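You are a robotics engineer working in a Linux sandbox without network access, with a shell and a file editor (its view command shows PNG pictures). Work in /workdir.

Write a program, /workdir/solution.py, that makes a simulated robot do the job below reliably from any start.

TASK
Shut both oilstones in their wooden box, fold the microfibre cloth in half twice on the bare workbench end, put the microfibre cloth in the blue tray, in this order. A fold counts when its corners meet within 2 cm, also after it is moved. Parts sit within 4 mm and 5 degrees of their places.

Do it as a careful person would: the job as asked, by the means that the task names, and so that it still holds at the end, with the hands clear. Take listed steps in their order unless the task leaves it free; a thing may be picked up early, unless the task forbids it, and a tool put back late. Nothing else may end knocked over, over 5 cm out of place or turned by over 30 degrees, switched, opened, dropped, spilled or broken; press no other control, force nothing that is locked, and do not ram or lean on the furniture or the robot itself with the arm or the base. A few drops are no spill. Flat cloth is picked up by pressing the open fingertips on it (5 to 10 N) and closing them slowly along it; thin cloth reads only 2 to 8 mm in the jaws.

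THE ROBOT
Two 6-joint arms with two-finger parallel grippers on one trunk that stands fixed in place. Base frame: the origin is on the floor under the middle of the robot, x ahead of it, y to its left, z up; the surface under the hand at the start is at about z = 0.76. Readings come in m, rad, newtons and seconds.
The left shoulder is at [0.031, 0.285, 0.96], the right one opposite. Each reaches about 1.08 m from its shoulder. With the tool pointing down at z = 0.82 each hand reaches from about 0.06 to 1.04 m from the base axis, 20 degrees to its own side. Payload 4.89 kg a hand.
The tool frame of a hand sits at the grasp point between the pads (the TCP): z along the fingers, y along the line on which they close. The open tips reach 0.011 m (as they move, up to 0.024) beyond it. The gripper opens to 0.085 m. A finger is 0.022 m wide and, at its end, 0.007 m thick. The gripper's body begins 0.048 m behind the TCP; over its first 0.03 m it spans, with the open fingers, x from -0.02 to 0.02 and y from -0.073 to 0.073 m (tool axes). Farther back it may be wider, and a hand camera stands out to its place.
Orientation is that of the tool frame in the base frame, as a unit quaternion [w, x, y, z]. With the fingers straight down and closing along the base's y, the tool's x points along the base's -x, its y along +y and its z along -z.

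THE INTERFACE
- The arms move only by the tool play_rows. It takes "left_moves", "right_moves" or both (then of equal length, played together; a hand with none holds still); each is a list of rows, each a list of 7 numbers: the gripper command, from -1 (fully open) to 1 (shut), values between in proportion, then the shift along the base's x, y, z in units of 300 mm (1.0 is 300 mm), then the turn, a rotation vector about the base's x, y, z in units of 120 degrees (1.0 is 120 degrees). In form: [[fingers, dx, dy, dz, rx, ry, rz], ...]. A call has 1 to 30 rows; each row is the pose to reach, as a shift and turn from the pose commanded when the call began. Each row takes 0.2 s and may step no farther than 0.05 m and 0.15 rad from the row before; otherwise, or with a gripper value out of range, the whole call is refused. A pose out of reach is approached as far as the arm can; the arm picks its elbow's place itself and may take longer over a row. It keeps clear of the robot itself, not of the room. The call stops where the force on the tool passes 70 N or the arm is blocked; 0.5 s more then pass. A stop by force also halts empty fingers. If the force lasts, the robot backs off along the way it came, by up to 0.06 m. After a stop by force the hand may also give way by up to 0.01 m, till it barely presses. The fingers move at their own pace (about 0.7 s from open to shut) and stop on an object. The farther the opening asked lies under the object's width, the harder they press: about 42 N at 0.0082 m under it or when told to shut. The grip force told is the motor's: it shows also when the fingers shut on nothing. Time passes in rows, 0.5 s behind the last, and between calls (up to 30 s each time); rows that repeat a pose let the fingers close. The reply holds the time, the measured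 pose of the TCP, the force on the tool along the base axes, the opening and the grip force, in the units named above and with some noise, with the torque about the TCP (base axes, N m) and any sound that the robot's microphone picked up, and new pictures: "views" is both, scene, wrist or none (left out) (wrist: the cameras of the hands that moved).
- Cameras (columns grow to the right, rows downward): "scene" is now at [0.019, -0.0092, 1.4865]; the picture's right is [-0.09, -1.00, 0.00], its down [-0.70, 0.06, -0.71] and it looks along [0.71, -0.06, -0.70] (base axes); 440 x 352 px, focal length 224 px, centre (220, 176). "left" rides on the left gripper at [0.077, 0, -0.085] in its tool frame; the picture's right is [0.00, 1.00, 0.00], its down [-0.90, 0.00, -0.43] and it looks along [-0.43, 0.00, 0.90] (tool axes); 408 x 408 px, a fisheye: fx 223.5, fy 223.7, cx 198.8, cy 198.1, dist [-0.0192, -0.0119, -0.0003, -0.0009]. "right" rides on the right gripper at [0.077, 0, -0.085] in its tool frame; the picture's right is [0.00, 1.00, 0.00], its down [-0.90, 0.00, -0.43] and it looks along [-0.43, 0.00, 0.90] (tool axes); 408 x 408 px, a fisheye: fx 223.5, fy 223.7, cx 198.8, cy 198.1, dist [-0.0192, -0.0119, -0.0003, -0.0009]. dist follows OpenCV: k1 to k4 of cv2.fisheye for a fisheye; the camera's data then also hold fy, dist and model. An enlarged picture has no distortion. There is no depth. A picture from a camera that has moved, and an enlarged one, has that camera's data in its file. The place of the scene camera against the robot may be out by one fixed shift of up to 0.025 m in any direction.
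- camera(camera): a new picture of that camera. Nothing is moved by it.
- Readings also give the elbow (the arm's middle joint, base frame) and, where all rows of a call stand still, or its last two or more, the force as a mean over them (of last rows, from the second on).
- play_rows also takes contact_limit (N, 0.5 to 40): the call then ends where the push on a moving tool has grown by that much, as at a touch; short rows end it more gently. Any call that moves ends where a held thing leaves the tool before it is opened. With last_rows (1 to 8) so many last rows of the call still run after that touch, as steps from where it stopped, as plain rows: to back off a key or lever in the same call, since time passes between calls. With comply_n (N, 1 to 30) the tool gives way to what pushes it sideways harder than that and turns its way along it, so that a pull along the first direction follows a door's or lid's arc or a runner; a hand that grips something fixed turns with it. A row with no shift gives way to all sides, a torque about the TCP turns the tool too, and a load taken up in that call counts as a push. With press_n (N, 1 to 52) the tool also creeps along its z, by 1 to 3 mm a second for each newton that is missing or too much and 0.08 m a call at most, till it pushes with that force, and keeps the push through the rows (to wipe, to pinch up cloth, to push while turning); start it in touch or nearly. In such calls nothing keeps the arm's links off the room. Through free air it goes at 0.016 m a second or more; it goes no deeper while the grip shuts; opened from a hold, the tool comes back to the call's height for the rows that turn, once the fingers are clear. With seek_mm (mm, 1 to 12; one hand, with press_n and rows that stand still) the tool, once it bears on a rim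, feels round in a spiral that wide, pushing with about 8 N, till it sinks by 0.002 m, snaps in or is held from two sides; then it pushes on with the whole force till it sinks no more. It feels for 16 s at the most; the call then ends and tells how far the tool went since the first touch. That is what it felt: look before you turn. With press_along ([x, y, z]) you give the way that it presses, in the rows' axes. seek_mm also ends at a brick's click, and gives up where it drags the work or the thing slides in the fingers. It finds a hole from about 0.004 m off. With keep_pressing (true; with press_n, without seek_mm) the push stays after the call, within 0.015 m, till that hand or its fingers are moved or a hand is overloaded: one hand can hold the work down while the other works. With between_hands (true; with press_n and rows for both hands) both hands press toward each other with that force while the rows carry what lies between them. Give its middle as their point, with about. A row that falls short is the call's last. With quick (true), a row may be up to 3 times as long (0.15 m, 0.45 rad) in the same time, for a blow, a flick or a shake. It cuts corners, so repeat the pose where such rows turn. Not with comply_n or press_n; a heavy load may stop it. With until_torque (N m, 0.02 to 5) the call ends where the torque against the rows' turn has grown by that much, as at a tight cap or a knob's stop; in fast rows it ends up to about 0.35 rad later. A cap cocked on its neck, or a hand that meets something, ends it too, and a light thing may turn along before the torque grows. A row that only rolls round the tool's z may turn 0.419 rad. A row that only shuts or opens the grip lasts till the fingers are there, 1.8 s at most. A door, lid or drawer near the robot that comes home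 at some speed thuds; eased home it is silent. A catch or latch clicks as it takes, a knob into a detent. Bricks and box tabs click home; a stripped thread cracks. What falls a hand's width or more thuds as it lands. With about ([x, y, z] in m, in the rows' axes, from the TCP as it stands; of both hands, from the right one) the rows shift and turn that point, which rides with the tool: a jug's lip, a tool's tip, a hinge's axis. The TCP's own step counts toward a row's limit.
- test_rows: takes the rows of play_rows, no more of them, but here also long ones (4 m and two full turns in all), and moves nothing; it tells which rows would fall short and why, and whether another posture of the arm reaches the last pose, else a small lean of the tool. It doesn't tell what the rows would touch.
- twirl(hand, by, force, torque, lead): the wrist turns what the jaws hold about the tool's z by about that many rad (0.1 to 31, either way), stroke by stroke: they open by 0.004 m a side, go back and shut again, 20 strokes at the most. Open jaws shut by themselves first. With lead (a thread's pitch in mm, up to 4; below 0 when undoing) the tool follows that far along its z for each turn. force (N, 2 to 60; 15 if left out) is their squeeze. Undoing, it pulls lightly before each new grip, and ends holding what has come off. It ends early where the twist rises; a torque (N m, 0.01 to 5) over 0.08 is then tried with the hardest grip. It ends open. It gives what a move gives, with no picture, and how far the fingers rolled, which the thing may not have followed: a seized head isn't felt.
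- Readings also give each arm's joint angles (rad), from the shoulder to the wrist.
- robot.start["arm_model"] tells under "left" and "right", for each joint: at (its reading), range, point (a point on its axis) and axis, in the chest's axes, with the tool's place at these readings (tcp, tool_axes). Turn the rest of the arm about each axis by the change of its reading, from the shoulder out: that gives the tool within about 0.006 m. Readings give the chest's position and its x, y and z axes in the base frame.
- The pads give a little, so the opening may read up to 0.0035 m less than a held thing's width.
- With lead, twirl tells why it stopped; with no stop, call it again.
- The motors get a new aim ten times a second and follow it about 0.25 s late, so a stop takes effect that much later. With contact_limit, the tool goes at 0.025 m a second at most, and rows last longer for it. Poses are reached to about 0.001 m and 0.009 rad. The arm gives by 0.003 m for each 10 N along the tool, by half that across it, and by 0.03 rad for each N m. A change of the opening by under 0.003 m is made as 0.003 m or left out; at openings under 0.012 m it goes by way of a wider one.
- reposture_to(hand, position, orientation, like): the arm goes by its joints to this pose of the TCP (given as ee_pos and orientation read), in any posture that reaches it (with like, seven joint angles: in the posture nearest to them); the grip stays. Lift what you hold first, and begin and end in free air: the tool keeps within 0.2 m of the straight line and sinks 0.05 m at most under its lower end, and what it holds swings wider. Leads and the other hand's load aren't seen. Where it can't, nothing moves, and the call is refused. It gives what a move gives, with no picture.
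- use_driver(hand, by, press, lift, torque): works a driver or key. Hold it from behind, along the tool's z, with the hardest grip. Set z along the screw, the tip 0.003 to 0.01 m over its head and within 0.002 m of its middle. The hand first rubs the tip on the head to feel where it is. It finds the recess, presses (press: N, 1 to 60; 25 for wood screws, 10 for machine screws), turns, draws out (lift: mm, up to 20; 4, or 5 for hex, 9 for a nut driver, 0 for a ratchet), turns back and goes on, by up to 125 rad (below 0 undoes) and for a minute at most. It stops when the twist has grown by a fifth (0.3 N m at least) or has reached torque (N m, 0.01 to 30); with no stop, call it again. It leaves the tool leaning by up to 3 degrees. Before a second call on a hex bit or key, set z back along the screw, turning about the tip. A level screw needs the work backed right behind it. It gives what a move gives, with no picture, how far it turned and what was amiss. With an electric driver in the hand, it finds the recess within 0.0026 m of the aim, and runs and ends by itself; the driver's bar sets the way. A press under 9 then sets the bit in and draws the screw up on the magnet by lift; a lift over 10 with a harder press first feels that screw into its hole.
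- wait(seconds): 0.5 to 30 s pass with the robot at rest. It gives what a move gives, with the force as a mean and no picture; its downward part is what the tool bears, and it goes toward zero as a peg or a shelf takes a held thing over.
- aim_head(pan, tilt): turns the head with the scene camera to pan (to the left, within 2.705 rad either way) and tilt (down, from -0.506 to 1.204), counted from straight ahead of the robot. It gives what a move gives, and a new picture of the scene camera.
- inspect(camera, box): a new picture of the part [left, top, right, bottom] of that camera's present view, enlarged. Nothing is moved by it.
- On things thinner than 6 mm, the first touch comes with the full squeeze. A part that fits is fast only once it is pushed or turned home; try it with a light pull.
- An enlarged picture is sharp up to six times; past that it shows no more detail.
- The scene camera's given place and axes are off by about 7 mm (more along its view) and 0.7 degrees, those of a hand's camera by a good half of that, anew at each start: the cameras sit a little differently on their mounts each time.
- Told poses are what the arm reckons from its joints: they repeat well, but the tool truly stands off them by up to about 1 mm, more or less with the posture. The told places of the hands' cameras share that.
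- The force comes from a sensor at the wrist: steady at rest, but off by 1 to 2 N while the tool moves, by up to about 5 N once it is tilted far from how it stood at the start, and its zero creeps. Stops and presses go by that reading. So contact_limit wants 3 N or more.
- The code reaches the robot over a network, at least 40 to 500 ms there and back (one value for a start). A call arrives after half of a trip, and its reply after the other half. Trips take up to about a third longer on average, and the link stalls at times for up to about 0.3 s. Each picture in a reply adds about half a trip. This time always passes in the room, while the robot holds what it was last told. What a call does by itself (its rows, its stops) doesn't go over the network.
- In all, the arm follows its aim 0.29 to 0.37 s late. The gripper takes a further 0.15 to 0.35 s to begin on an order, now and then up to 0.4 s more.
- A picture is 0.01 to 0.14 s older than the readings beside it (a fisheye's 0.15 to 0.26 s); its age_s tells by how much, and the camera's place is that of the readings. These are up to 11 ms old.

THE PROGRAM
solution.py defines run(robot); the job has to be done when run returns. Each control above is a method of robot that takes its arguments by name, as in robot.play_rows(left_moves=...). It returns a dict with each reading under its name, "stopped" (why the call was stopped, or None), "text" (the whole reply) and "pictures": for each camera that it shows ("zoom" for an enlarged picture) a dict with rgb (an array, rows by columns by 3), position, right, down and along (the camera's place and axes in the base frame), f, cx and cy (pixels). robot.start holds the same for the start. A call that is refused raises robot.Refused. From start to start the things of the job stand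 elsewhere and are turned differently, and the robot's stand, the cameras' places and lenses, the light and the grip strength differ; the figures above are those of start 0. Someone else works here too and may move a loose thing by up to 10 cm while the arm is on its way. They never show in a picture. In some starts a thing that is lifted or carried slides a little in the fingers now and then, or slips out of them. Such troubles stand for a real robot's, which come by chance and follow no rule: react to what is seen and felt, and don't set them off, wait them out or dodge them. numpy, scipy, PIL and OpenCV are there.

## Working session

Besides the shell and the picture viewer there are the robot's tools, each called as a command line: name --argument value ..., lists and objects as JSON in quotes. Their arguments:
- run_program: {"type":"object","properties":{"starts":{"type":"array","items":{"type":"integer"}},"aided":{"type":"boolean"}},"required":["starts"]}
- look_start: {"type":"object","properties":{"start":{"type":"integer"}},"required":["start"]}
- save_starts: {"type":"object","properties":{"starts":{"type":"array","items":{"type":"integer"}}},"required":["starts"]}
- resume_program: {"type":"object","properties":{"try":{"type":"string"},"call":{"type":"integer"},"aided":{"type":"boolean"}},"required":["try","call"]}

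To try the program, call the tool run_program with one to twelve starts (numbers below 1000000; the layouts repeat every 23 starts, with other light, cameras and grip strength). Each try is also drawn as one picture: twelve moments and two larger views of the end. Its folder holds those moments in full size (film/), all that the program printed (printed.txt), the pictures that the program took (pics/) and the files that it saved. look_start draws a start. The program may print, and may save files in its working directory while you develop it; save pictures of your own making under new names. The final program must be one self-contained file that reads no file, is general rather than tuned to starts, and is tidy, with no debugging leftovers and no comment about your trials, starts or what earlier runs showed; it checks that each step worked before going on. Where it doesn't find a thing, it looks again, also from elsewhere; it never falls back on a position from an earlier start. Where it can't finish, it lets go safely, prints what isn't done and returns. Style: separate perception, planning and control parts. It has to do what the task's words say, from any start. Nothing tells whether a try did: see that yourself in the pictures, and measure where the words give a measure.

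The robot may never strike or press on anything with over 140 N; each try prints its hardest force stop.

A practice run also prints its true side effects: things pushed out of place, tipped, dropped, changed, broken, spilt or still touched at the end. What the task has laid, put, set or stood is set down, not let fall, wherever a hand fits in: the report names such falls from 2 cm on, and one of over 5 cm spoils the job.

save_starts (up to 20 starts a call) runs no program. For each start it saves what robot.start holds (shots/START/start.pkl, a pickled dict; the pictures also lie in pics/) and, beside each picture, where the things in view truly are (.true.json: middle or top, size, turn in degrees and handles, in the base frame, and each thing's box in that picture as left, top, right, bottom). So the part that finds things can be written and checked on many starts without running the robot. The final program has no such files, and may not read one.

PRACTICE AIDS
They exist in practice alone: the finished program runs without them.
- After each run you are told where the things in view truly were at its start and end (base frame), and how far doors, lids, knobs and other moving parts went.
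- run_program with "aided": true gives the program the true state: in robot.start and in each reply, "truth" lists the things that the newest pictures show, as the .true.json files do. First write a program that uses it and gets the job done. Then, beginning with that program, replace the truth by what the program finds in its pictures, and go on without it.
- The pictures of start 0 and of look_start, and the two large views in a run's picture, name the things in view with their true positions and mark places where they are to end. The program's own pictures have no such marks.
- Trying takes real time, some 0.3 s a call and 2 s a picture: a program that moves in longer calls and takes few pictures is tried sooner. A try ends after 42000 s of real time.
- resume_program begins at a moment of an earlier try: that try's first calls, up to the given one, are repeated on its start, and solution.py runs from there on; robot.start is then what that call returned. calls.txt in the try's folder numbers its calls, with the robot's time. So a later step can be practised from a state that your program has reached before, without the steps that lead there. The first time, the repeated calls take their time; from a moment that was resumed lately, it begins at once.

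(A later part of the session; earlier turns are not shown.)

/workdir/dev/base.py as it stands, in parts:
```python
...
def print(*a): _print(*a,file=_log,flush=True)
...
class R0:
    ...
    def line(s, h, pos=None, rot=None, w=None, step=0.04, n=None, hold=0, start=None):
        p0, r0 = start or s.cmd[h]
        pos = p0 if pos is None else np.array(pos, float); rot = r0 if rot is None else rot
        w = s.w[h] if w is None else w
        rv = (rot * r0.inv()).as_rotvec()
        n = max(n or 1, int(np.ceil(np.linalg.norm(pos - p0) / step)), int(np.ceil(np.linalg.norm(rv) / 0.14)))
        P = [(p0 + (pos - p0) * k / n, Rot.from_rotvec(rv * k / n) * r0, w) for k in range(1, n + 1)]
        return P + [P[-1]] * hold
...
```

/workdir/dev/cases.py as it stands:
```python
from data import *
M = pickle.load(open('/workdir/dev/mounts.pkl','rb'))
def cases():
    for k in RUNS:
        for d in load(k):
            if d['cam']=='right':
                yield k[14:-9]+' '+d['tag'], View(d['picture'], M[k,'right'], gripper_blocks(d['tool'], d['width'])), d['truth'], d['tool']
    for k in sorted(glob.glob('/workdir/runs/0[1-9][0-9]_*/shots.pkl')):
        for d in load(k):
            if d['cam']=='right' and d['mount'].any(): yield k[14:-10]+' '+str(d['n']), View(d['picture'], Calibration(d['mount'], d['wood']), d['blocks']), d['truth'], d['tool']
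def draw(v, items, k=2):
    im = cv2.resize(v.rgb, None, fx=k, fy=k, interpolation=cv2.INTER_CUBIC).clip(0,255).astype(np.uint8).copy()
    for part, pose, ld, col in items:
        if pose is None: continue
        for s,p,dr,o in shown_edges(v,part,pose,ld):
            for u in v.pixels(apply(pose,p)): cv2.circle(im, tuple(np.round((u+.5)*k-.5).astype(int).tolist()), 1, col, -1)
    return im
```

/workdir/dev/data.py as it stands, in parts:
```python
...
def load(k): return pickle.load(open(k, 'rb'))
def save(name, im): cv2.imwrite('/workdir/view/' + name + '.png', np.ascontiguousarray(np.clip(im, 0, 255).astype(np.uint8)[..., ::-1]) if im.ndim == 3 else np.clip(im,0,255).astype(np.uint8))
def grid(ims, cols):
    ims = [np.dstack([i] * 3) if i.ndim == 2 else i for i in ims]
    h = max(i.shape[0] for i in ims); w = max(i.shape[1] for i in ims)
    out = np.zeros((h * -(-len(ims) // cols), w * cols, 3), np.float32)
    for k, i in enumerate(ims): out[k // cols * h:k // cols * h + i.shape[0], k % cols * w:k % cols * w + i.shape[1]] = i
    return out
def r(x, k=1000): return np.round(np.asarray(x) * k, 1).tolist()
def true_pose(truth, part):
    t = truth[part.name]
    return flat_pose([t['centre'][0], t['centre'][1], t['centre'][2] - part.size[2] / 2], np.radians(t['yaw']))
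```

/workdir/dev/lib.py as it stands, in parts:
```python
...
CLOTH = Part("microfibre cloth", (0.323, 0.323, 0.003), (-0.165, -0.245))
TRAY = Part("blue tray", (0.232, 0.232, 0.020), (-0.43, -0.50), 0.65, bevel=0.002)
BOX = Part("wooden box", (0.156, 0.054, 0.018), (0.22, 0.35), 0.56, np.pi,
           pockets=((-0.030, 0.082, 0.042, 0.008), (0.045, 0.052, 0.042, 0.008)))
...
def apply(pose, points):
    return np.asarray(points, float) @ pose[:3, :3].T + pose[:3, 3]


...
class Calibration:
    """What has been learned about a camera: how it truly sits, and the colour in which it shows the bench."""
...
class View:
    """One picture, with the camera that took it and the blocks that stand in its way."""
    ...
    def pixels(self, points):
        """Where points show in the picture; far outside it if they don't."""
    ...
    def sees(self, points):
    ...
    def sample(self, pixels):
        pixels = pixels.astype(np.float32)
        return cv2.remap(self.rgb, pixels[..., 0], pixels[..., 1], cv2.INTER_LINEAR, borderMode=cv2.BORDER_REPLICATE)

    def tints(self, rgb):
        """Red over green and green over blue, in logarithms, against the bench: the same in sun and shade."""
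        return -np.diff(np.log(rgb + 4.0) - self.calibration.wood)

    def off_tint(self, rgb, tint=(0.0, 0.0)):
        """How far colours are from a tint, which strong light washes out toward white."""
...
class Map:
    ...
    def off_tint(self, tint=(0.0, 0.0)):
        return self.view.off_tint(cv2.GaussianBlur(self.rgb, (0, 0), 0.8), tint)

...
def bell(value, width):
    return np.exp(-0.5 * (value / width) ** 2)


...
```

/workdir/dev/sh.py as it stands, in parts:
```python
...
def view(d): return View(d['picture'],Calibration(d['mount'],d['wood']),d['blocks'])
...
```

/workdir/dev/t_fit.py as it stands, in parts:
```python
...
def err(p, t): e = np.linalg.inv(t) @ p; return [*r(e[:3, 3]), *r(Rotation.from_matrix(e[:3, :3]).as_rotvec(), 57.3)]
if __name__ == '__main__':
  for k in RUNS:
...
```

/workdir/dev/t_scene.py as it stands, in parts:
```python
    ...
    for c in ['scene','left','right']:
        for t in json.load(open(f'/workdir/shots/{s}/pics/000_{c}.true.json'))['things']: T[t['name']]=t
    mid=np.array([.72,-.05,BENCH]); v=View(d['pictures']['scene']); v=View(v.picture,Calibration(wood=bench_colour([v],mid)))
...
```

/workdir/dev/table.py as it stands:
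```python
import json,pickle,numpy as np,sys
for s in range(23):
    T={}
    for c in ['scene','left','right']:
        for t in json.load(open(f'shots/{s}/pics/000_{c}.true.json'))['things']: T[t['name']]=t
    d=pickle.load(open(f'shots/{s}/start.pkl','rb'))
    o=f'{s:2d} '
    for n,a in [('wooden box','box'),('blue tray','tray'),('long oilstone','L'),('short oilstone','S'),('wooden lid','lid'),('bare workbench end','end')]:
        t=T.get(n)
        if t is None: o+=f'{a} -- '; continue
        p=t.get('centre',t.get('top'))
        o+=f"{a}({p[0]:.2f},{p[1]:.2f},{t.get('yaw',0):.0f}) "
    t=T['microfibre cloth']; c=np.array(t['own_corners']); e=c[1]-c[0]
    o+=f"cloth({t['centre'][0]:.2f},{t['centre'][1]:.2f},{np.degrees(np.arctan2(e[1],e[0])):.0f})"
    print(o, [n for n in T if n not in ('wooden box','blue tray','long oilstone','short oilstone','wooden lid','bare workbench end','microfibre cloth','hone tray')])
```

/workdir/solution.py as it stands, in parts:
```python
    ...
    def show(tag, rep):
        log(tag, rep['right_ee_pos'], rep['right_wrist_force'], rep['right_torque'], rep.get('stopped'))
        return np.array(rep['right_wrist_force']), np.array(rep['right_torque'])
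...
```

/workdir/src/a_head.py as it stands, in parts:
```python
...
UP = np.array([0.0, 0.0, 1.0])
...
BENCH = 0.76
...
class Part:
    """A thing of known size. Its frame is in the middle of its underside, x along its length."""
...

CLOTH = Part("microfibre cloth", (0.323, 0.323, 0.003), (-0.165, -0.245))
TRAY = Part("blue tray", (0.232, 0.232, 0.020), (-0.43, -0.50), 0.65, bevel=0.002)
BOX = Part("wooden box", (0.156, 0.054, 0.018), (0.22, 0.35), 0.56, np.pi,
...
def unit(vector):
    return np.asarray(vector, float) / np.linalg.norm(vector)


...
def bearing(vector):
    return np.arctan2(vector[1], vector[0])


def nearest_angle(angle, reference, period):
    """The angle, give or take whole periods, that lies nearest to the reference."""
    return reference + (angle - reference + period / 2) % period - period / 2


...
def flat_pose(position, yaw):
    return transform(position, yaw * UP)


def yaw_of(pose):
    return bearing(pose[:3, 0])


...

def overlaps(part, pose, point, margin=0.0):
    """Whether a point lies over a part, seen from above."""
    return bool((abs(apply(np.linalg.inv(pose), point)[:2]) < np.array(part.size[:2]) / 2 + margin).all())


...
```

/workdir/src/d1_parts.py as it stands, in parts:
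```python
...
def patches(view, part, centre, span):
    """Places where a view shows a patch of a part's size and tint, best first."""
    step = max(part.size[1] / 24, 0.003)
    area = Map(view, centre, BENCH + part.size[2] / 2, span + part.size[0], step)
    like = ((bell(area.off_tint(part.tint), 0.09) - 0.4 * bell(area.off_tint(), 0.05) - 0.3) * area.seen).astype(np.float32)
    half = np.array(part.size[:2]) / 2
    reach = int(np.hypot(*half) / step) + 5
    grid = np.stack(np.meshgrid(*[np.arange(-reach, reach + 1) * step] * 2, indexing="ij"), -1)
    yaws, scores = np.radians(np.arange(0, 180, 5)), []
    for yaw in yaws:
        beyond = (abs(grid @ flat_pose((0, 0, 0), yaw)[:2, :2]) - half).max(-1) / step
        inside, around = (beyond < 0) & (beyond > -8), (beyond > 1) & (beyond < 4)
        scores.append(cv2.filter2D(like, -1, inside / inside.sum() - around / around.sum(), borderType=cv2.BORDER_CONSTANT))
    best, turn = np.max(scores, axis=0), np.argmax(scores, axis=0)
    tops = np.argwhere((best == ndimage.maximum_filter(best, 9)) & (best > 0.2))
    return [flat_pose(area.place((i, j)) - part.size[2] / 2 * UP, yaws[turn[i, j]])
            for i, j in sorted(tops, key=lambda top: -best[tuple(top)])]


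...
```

View /workdir/view/out.png

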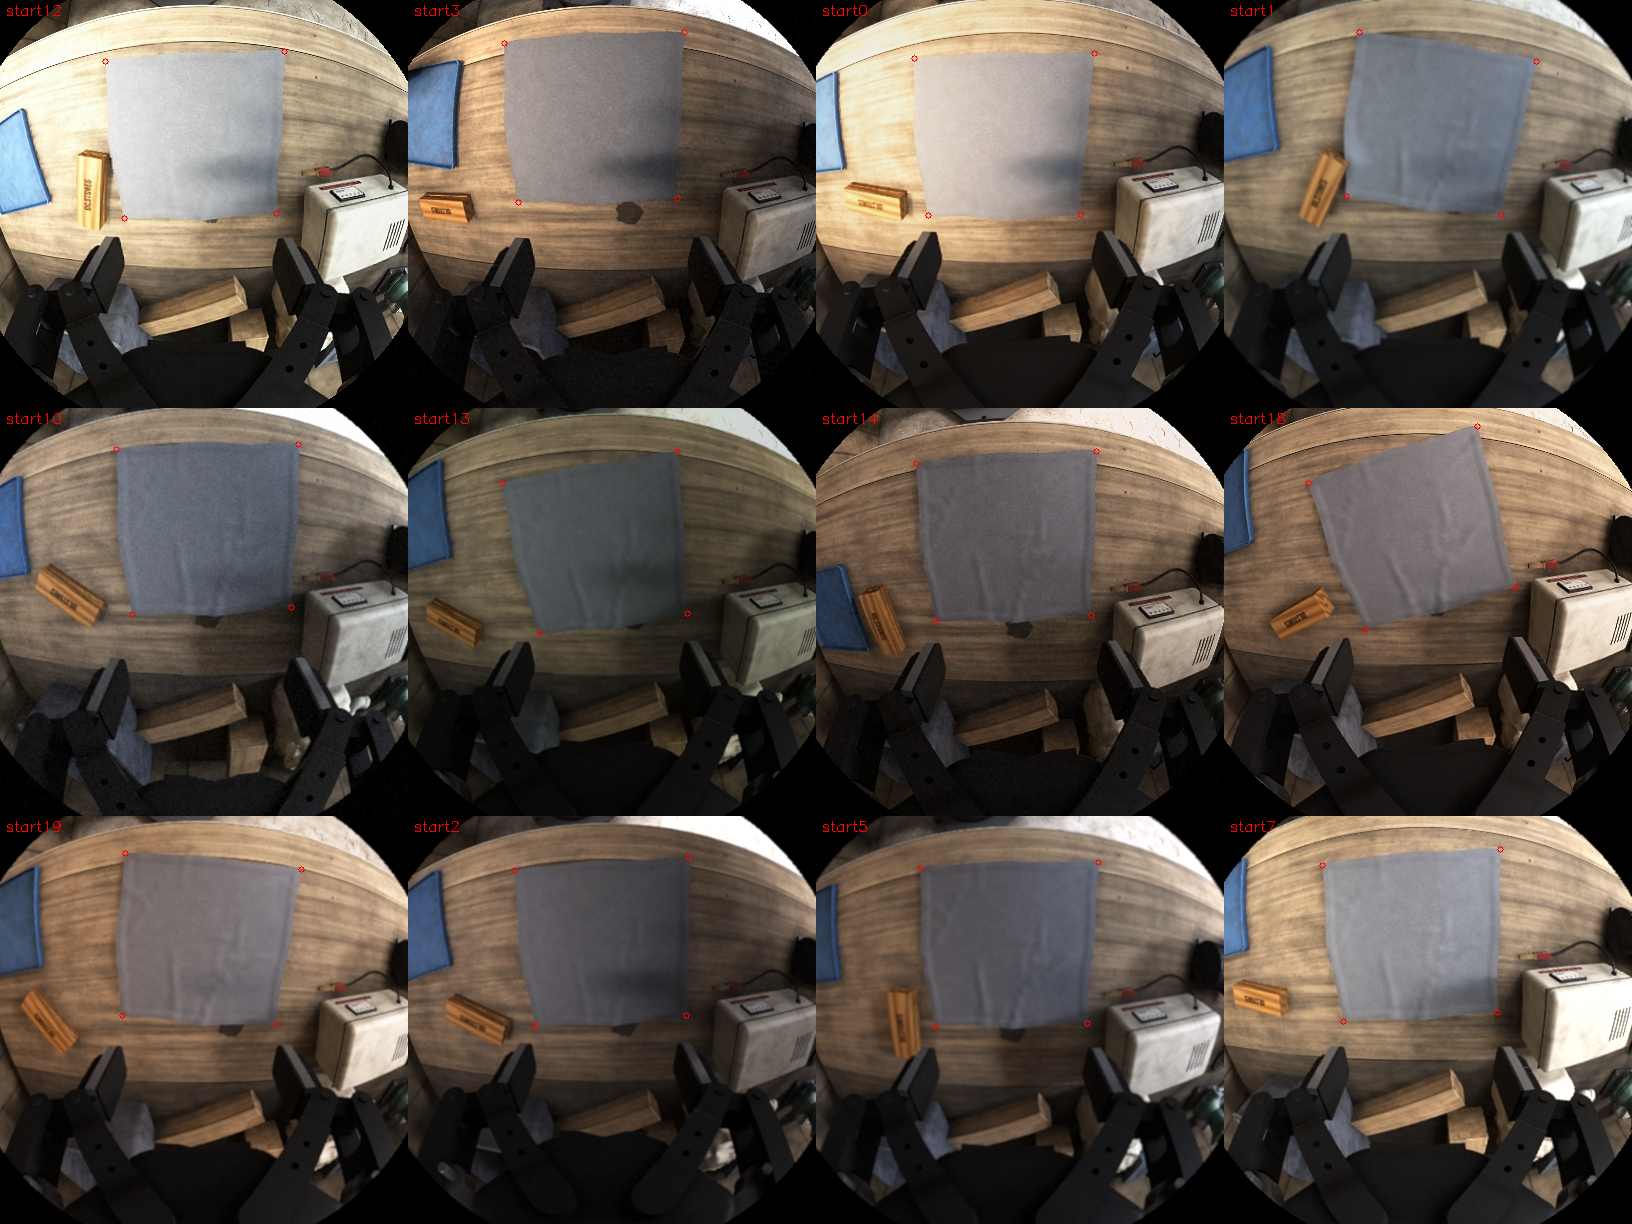

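```bash
cd /workdir && cat > dev/lay.py <<'EOF'
from data import *
import json
def layout(s):
    T={}
    for c in ['scene','left','right']:
        for t in json.load(open(f'/workdir/shots/{s}/pics/000_{c}.true.json'))['things']: T[t['name']]=t
    return T
K=330
def px(p): return (int((0.55-p[1])*K),int((1.1-p[0])*K))
def rect(im,pose,size,col,w=1):
    P=apply(pose,np.array([[1,1,0],[1,-1,0],[-1,-1,0],[-1,1,0]])*np.array([size[0],size[1],0])/2)
    cv2.polylines(im,[np.array([px(p) for p in P])],True,col,w,cv2.LINE_AA)
def scene(s):
    T=layout(s); im=np.full((int(.78*K),int(1.2*K),3),255,np.uint8)
    e=T['bare workbench end']['top']
    cv2.line(im,px((e[0]-.215,.6)),px((e[0]-.215,e[1]-.415)),(120,80,0),1); cv2.line(im,px((1.2,e[1]-.415)),px((e[0]-.215,e[1]-.415)),(120,80,0),1)
    cv2.line(im,px((1.2,e[1]-.555)),px((0,e[1]-.555)),(0,0,0),2)
    cv2.rectangle(im,px((e[0]+.128,e[1]+.432)),px((e[0]+.25,e[1]+.7)),(0,0,0),1)
    if BOX.name in T: rect(im,true_pose(T,BOX),BOX.size,(230,130,0),2)
    rect(im,true_pose(T,TRAY),TRAY.size,(0,0,255),2)
    cv2.polylines(im,[np.array([px(p) for p in T[CLOTH.name]['own_corners']])],True,(128,128,128),1,cv2.LINE_AA)
    cv2.putText(im,str(s),(5,15),0,.5,(255,0,0),1); im[-1]=0; im[:,-1]=0
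    return T,im
if __name__=='__main__':
    save('out',grid([scene(s)[1] for s in range(23)],4))
EOF
cd dev && python lay.py; cd ..; python dev/table.py | cut -c1-175
```

```text
 0 box(0.89,-0.12,80) tray(0.69,-0.32,-91) L(0.64,-0.27,-89) S(0.64,-0.37,-89) lid(0.74,-0.31,-93) end(0.71,-0.04,-90) cloth(0.77,0.16,-89) []
 1 box(0.86,-0.16,-32) tray(0.67,-0.38,-178) L(0.71,-0.33,-176) S(0.61,-0.34,-176) lid(0.67,-0.43,-180) end(0.71,-0.14,-90) cloth(0.75,0.06,-96) []
 2 box(0.88,-0.13,65) tray(0.65,-0.30,-84) L(0.59,-0.26,-82) S(0.61,-0.36,-82) lid(0.70,-0.29,-86) end(0.71,-0.04,-90) cloth(0.74,0.16,-86) []
 3 box(0.83,-0.28,-92) tray(0.61,-0.32,169) L(0.66,-0.28,171) S(0.56,-0.26,171) lid(0.60,-0.37,167) end(0.66,-0.09,-90) cloth(0.66,0.08,-88) ['charger clip jaw', 'charger clip
 4 box(0.94,-0.17,-3) tray(0.78,-0.38,-175) L(0.82,-0.32,-173) S(0.72,-0.33,-173) lid(0.79,-0.43,-177) end(0.81,-0.09,-90) cloth(0.79,0.14,-90) []
 5 box(0.87,-0.03,-7) tray(0.65,-0.32,-93) L(0.60,-0.26,-91) S(0.60,-0.37,-91) lid(0.70,-0.31,-95) end(0.71,-0.04,-90) cloth(0.73,0.19,-88) ['charger clip jaw', 'charger clip'
 6 box(0.91,-0.18,-90) tray(0.65,-0.32,-87) L(0.59,-0.27,-85) S(0.60,-0.37,-85) lid(0.69,-0.31,-89) end(0.71,-0.04,-90) cloth(0.68,0.15,-89) []
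 7 box(0.94,-0.18,-102) tray(0.71,-0.32,-90) L(0.66,-0.27,-88) S(0.66,-0.37,-88) lid(0.76,-0.31,-92) end(0.76,-0.04,-90) cloth(0.84,0.18,-86) []
 8 box(0.82,-0.13,-23) tray(0.55,-0.33,5) L(0.51,-0.38,7) S(0.61,-0.37,7) lid(0.54,-0.28,3) end(0.61,-0.04,-90) cloth(0.60,0.14,-92) []
 9 box(0.89,-0.11,10) tray(0.70,-0.33,-90) L(0.65,-0.28,-88) S(0.65,-0.38,-88) lid(0.75,-0.32,-92) end(0.76,-0.04,-90) cloth(0.82,0.17,-93) []
10 box(0.85,-0.09,56) tray(0.68,-0.32,-89) L(0.63,-0.27,-87) S(0.63,-0.37,-87) lid(0.73,-0.31,-91) end(0.71,-0.04,-90) cloth(0.73,0.20,-87) []
11 box(0.91,-0.07,-75) tray(0.71,-0.32,-89) L(0.66,-0.27,-87) S(0.67,-0.37,-87) lid(0.77,-0.31,-91) end(0.76,-0.04,-90) cloth(0.82,0.20,-87) []
12 box(0.90,-0.14,-12) tray(0.83,-0.40,-170) L(0.88,-0.34,-168) S(0.77,-0.36,-168) lid(0.85,-0.45,-172) end(0.76,-0.14,-90) cloth(0.81,0.07,-87) ['charger clip jaw', 'charger 
13 box(0.91,-0.23,65) tray(0.64,-0.31,-86) L(0.59,-0.27,-84) S(0.60,-0.37,-84) lid(0.69,-0.30,-88) end(0.71,-0.04,-90) cloth(0.76,0.13,-81) []
14 box(0.92,-0.15,7) tray(0.91,-0.36,93) L(0.96,-0.41,95) S(0.95,-0.30,95) lid(0.86,-0.37,91) end(0.76,-0.09,-90) cloth(0.77,0.13,-87) []
15 box(0.86,-0.15,71) tray(0.65,-0.32,-2) L(0.60,-0.36,-1) S(0.70,-0.37,0) lid(0.65,-0.27,-4) end(0.71,-0.04,-90) cloth(0.69,0.17,-90) ['charger clip jaw', 'charger clip', 'ch
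16 box(0.94,-0.19,-68) tray -- L(0.94,-0.47,93) S(0.94,-0.37,93) lid(0.84,-0.43,89) end(0.81,-0.14,-90) cloth(0.80,0.08,-86) []
17 box(0.90,-0.08,92) tray(0.70,-0.32,-87) L(0.65,-0.27,-85) S(0.66,-0.37,-85) lid(0.75,-0.31,-89) end(0.71,-0.04,-90) cloth(0.70,0.20,-88) []
18 box(0.92,-0.09,-66) tray(0.64,-0.32,4) L(0.59,-0.37,6) S(0.70,-0.36,6) lid(0.63,-0.27,2) end(0.71,-0.04,-90) cloth(0.76,0.16,-72) []
19 box(0.93,-0.26,37) tray(0.69,-0.37,-89) L(0.64,-0.32,-87) S(0.65,-0.42,-87) lid(0.74,-0.36,-91) end(0.76,-0.09,-90) cloth(0.78,0.09,-94) []
20 box(0.91,-0.19,165) tray(0.65,-0.41,-85) L(0.60,-0.36,-83) S(0.61,-0.47,-83) lid(0.70,-0.40,-87) end(0.71,-0.14,-90) cloth(0.70,0.07,-82) []
21 box(0.88,-0.08,-21) tray(0.74,-0.30,-85) L(0.69,-0.26,-83) S(0.70,-0.36,-83) lid(0.79,-0.29,-87) end(0.76,-0.04,-90) cloth(0.76,0.18,-91) []
22 box(0.91,-0.12,135) tray(0.70,-0.32,-2) L(0.64,-0.37,0) S(0.75,-0.37,0) lid(0.69,-0.27,-4) end(0.71,-0.04,-90) cloth(0.73,0.20,-85) []Traceback (most recent call last):
  File "/workdir/dev/lay.py", line 25, in <module>
    save('out',grid([scene(s)[1] for s in range(23)],4))
                     ~~~~~^^^
  File "/workdir/dev/lay.py", line 20, in scene
    rect(im,true_pose(T,TRAY),TRAY.size,(0,0,255),2)
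            ~~~~~~~~~^^^^^^^^
  File "/workdir/dev/data.py", line 22, in true_pose
    t = truth[part.name]
        ~~~~~^^^^^^^^^^^
KeyError: 'blue tray'
```

View /workdir/view/out.png

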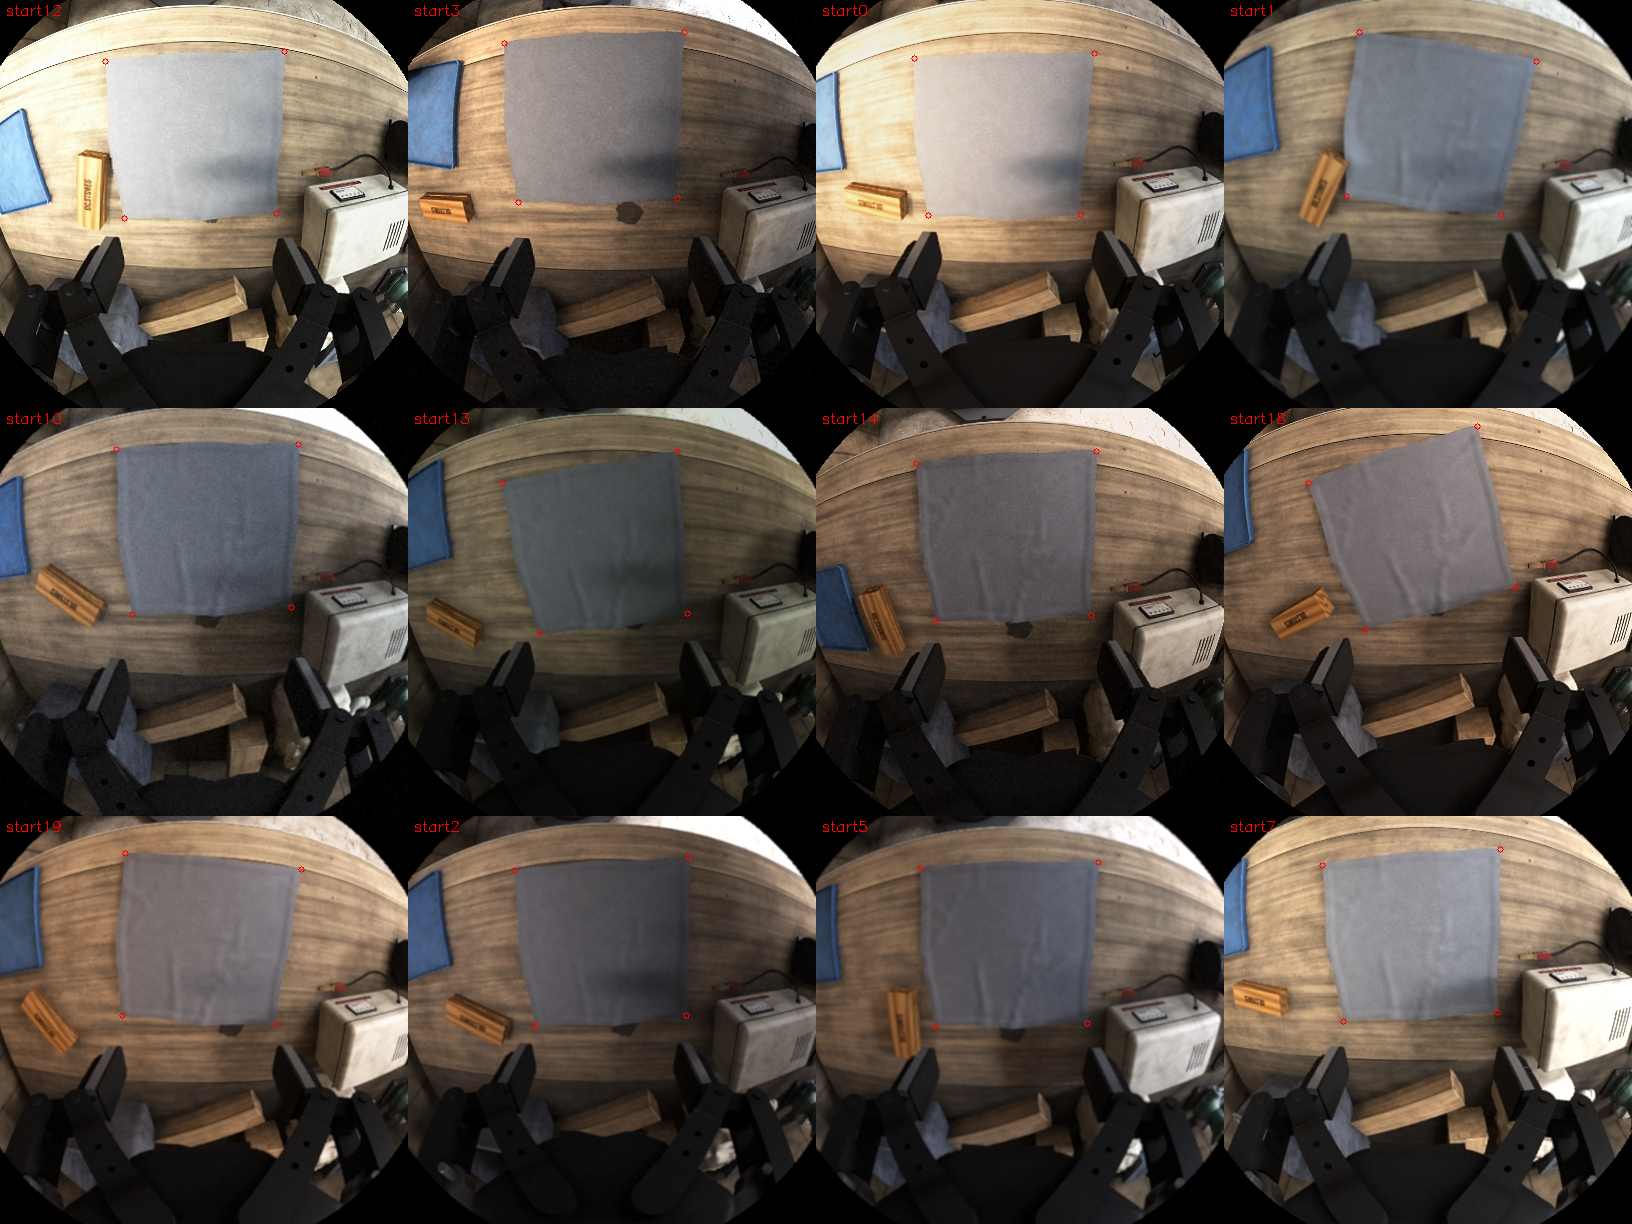

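```bash
cd /workdir/dev && python - <<'EOF'
s=open('lay.py').read()
s=s.replace("    return T\nK=","    T.setdefault('blue tray', dict(centre=[.89,-.42,.77], yaw=91))\n    return T\nK=")
open('lay.py','w').write(s)
EOF
python lay.py
```

```text
(no output)
```

View /workdir/view/out.png

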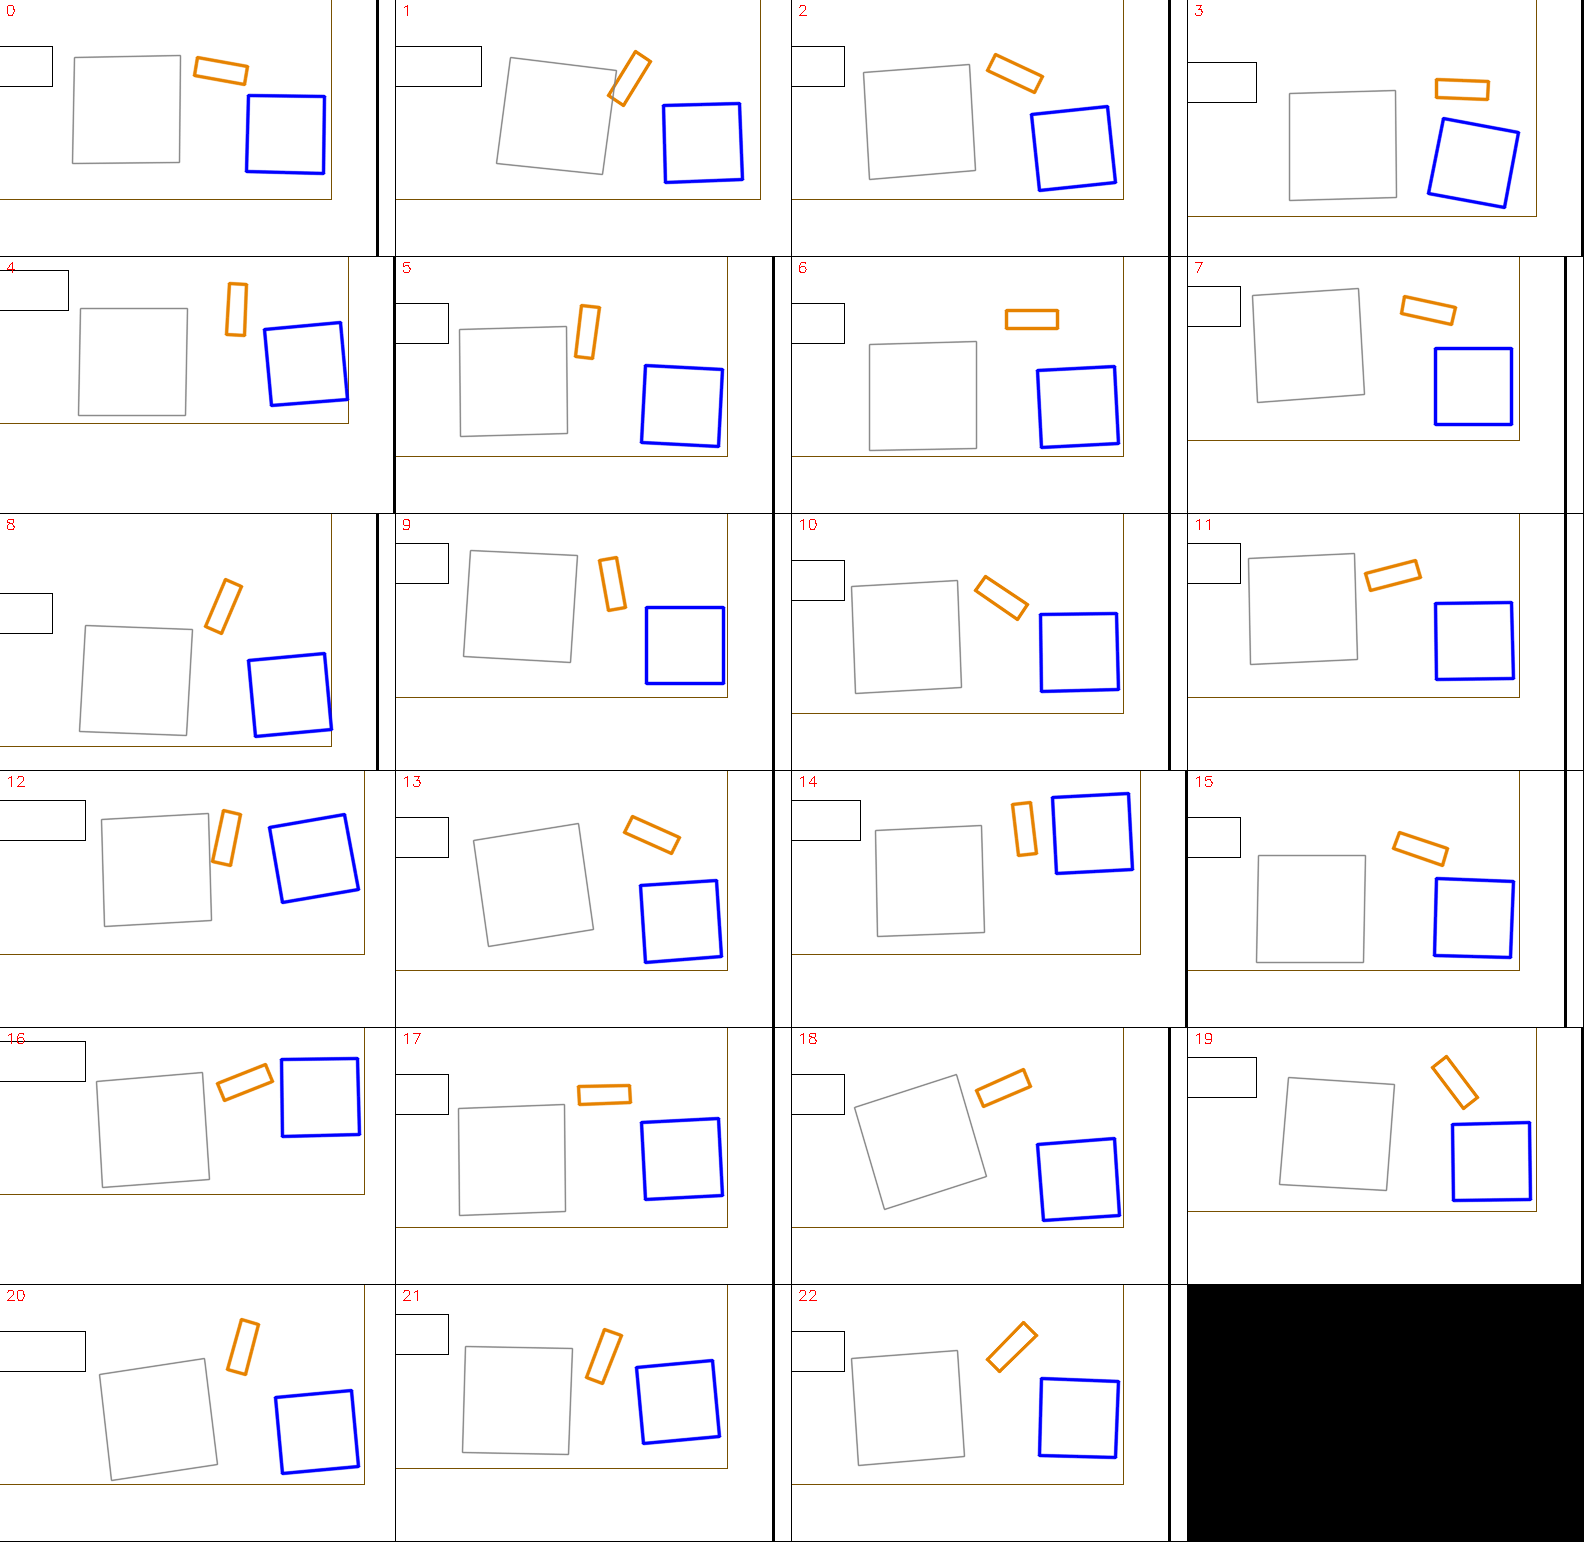

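```bash
cd /workdir/dev && cat > t_cl1.py <<'EOF'
from cases import *
ims=[]
for k in sorted(glob.glob('/workdir/runs/01[56]_*/shots.pkl')):
    S=[d for d in load(k) if d['cam']=='left' and d['mount'].any()]
    if len(S)<2: continue
    d=S[-2]; v=View(d['picture'],Calibration(d['mount'],d['wood']),d['blocks'])
    t=d['truth']['microfibre cloth']
    A=Map(v,t['centre'],BENCH+.003,.52,.002)
    inner=A.rgb[70:-70,70:-70].reshape(-1,3); T=v.tints(inner)
    off=A.off_tint(CLOTH.tint); offw=A.off_tint()
    print(k[18:-10], np.round(np.percentile(T,[2,50,98],axis=0).T,2).tolist(), np.round(np.percentile(off[70:-70,70:-70],[50,98]),2), np.round(np.percentile(off[100:160,10:30],[2,50]),2))
    ims.append((bell(off,.12)*255*A.seen)[::-1,::-1])
save('out',grid(ims[:15],5))
EOF
python t_cl1.py
```

```text
start12 [[-0.2, -0.16, -0.15], [-0.28, -0.24, -0.22]] [0.   0.01] [0.04 0.1 ]
start3 [[-0.21, -0.17, -0.14], [-0.32, -0.26, -0.23]] [0.01 0.03] [0.18 0.2 ]
start0 [[-0.19, -0.15, -0.13], [-0.29, -0.22, -0.2]] [0.01 0.01] [0.07 0.1 ]
start1 [[-0.21, -0.18, -0.16], [-0.31, -0.28, -0.25]] [0.   0.01] [0.2  0.21]
start10 [[-0.22, -0.19, -0.15], [-0.3, -0.27, -0.24]] [0.01 0.03] [0.19 0.21]
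start13 [[-0.19, -0.17, -0.16], [-0.27, -0.25, -0.24]] [0.   0.01] [0.18 0.2 ]
start14 [[-0.21, -0.18, -0.16], [-0.29, -0.26, -0.24]] [0.01 0.02] [0.2  0.21]
start18 [[-0.18, -0.17, -0.16], [-0.26, -0.25, -0.24]] [0.   0.01] [0.19 0.21]
start19 [[-0.22, -0.19, -0.16], [-0.32, -0.28, -0.25]] [0.   0.01] [0.21 0.22]
start2 [[-0.21, -0.18, -0.16], [-0.29, -0.26, -0.24]] [0.   0.02] [0.2  0.21]
start5 [[-0.26, -0.21, -0.18], [-0.36, -0.3, -0.26]] [0.01 0.06] [0.19 0.22]
start7 [[-0.2, -0.18, -0.16], [-0.3, -0.27, -0.25]] [0.01 0.01] [0.2  0.21]
start9 [[-0.19, -0.18, -0.17], [-0.27, -0.26, -0.25]] [0.   0.01] [0.19 0.21]
```

View /workdir/view/out.png

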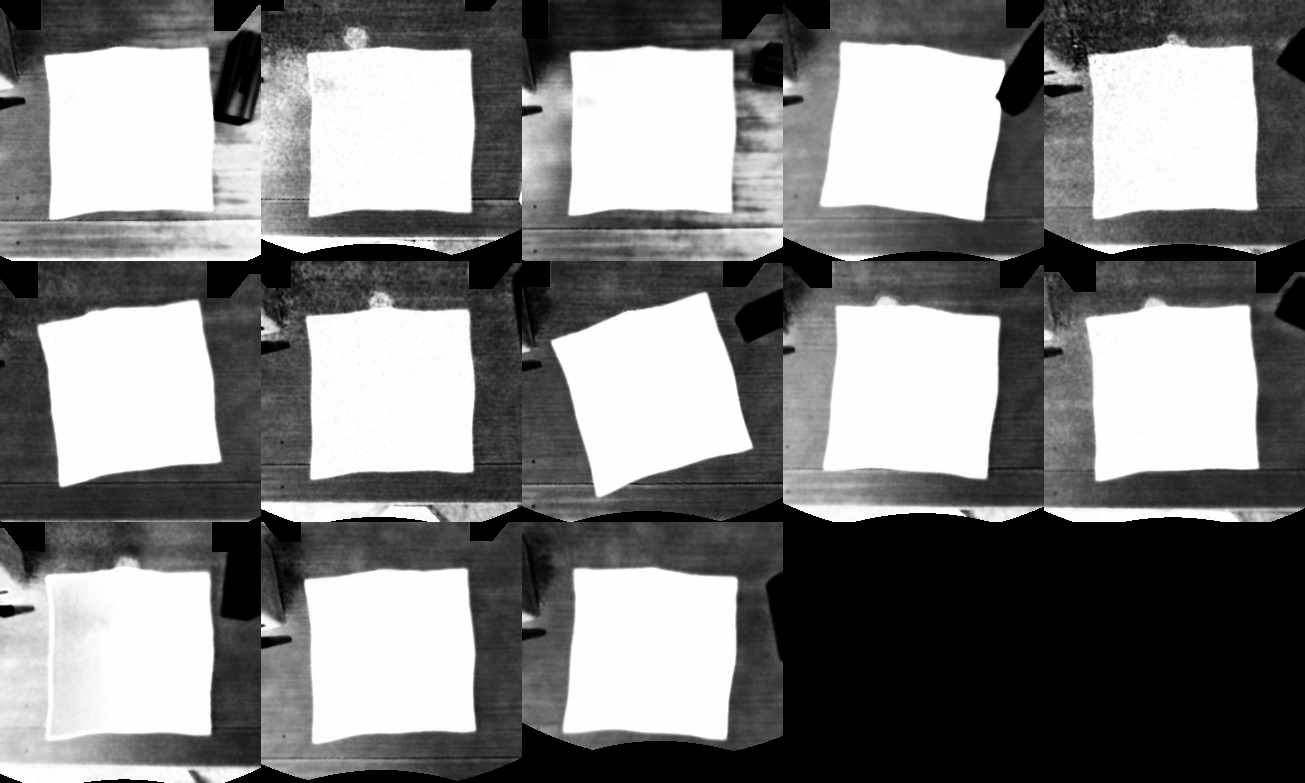

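```bash
cd /workdir && python - <<'EOF'
p='src/a_head.py'; s=open(p).read()
s=s.replace('''CLOTH = Part("microfibre cloth", (0.323, 0.323, 0.003), (-0.165, -0.245))
''','''CLOTH = Part("microfibre cloth", (0.323, 0.323, 0.003), (-0.175, -0.255))
HALVED = Part("cloth folded once", (0.165, 0.323, 0.006), CLOTH.tint)
QUARTERED = Part("cloth folded twice", (0.165, 0.165, 0.010), CLOTH.tint)
''')
s=s.replace('''def overlaps(part''','''def corners_of(part, pose):
    """The corners of a part's top, anticlockwise from the near left one."""
    return apply(pose, np.array([[-0.5, 0.5, 1], [-0.5, -0.5, 1], [0.5, -0.5, 1], [0.5, 0.5, 1]]) * part.size)


def pose_of(corners):
    """The pose on the bench of a rectangle, from its corners."""
    ahead, left = corners[2:].sum(0) - corners[:2].sum(0), corners[::3].sum(0) - corners[1:3].sum(0)
    return flat_pose((*corners.mean(0)[:2], BENCH), bearing(ahead + np.cross(left, UP)))


def overlaps(part''')
open(p,'w').write(s)
p='src/d1_parts.py'; s=open(p).read()
s=s.replace("step = max(part.size[1] / 24, 0.003)","step = max(min(part.size[:2]) / 24, 0.003)")
open(p,'w').write(s)
EOF
cat > src/d2_cloth.py <<'EOF'
def cloth_edge(view, start, way, outward, reach):
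    """The straight edge of the cloth that runs from near a point along a way: (a point of it, its way), or None."""
    steps, offsets = np.arange(0.010, 0.085, 0.002), np.arange(-reach - 0.006, reach + 0.006, 0.001)
    points = start + steps[:, None, None] * way + offsets[:, None] * outward
    rgb = cv2.GaussianBlur(view.sample(view.pixels(points)), (0, 0), 1.0)
    seen = ndimage.minimum_filter1d(view.sees(points), 9, axis=1, mode="constant")
    change = np.linalg.norm(ndimage.gaussian_filter1d(view.tints(rgb), 1.5, axis=1, order=1), axis=-1)
    off = view.off_tint(rgb, CLOTH.tint)
    inside, outside = np.roll(off, 4, axis=1), np.roll(off, -4, axis=1)
    strength = np.tanh(change / 0.04) * bell(inside, 0.1) * (outside > inside) * seen
    slopes, middle = np.linspace(-0.3, 0.3, 31), steps.mean()
    rows, columns = np.indices(strength.shape)
    scores = np.array([ndimage.map_coordinates(strength, [rows, columns + slope * (steps[:, None] - middle) / 0.001],
                                               order=1).mean(0) for slope in slopes])
    scores = ndimage.gaussian_filter(scores, 1.0) * bell(slopes, 0.6)[:, None]
    i, j = np.unravel_index(scores.argmax(), scores.shape)
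    EDGE_SCORES.append(round(float(scores[i, j]), 2))
    if scores[i, j] < 0.12:
        return None
    return start + middle * way + offsets[j] * outward, unit(way + slopes[i] * outward)


def cloth_corner(view, corners, index):
    """Where one of the cloth's corners truly is, given all four roughly; None if it does not show."""
    corner = corners[index]
    ways = [unit(corners[(index + side) % 4] - corner) for side in (1, -1)]
    for reach in (0.030, 0.008):
        edges = [cloth_edge(view, corner, way, side * np.cross(way, UP), reach) for way, side in zip(ways, (1, -1))]
        if None in edges:
            return None
        (first, second), ways = zip(*edges)
        corner = first + ways[0] * np.cross(second - first, ways[1])[2] / np.cross(*ways)[2]
    return corner


def cloth_outline(view, shape, last, span):
    """The corners of the cloth, if a view shows it in a given shape somewhere around its last pose; else None."""
    period = np.pi / 2 if shape.size[0] == shape.size[1] else np.pi
    for pose in patches(view, shape, last[:3, 3], span)[:2]:
        rough = corners_of(shape, flat_pose(pose[:3, 3], nearest_angle(yaw_of(pose), yaw_of(last), period)))
        corners = [cloth_corner(view, rough, index) for index in range(4)]
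        if not any(corner is None for corner in corners):
            return np.array(corners)
    return None


EDGE_SCORES = []
EOF
cd dev && cat > t_cl2.py <<'EOF'
from cases import *
import time
E=[]
for k in sorted(glob.glob('/workdir/runs/01[56]_*/shots.pkl')):
    S=[d for d in load(k) if d['cam']=='left' and d['mount'].any()]
    for d in S[-2:]:
        v=View(d['picture'],Calibration(d['mount'],d['wood']),d['blocks'])
        t=d['truth']['microfibre cloth']; lib.EDGE_SCORES.clear(); t0=time.time()
        C=cloth_outline(v,CLOTH,flat_pose(np.array(t['centre'])+.03,0),.3)
        if C is None: print(k[18:-10],None,lib.EDGE_SCORES); continue
        e=(C-t['own_corners'])[:,:2]; E.append(e)
        print(k[18:-10], np.round(e*1000).astype(int).tolist(), min(lib.EDGE_SCORES), round(time.time()-t0,2))
print(r(np.mean(E,0)), r(np.std(E,0)))
EOF
python t_cl2.py
```

```text
start12 [[-5, 1], [-3, -2], [0, -1], [0, 2]] 0.48 0.13
start12 [[-5, 2], [-3, -1], [2, -2], [2, 2]] 0.58 0.13
start3 [[-1, 1], [-2, 0], [0, 0], [2, 0]] 0.62 0.13
start3 [[-1, 1], [-2, 0], [1, -1], [2, 0]] 0.65 0.14
start0 [[-4, 0], [-1, -1], [3, -1], [3, 1]] 0.5 0.13
start0 [[-4, 0], [-1, -1], [1, -1], [2, 2]] 0.29 0.13
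start1 [[-5, 1], [-1, -3], [2, -12], [1, 1]] 0.61 0.13
start1 [[-5, 2], [-2, -3], [2, -12], [1, 1]] 0.64 0.13
start10 [[-1, 3], [-2, -1], [5, -1], [2, 3]] 0.59 0.13
start10 [[-2, 3], [-2, 0], [4, -1], [4, 4]] 0.64 0.13
start13 [[-2, 1], [-2, -2], [3, -1], [4, 2]] 0.63 0.13
start13 [[-3, 1], [-3, -2], [3, 0], [3, 3]] 0.43 0.12
start14 [[-3, 1], [-3, 0], [-2, -1], [0, 0]] 0.65 0.12
start14 [[-3, 1], [-4, 1], [-1, 0], [1, 1]] 0.68 0.13
start18 [[-3, 0], [-3, -2], [1, -1], [1, 1]] 0.65 0.13
start18 [[-3, 1], [-3, -2], [1, 0], [2, 1]] 0.67 0.13
start19 [[-2, 1], [-1, -1], [1, -2], [1, 0]] 0.61 0.13
start19 [[-2, 1], [-2, -1], [2, -3], [1, 0]] 0.66 0.14
start2 [[-2, 3], [-2, 0], [4, 1], [2, 2]] 0.6 0.14
start2 [[-2, 3], [-1, -1], [4, 0], [2, 3]] 0.63 0.13
start5 [[-5, 2], [-4, -1], [-2, 0], [1, 1]] 0.54 0.13
start5 [[-5, 2], [-4, -1], [0, -1], [1, 2]] 0.59 0.13
start7 [[-5, 1], [-4, -2], [0, 0], [-1, 2]] 0.63 0.13
start7 [[-4, 1], [-4, -2], [2, -1], [1, 3]] 0.64 0.13
start9 [[-2, 2], [-1, -1], [0, 0], [1, 2]] 0.55 0.13
start9 [[-2, 3], [-2, 0], [2, -1], [2, 2]] 0.57 0.13
[[-3.1, 1.3], [-2.4, -1.2], [1.3, -1.7], [1.6, 1.7]] [[1.3, 0.9], [1.1, 0.8], [1.8, 3.0], [1.0, 1.1]]
```

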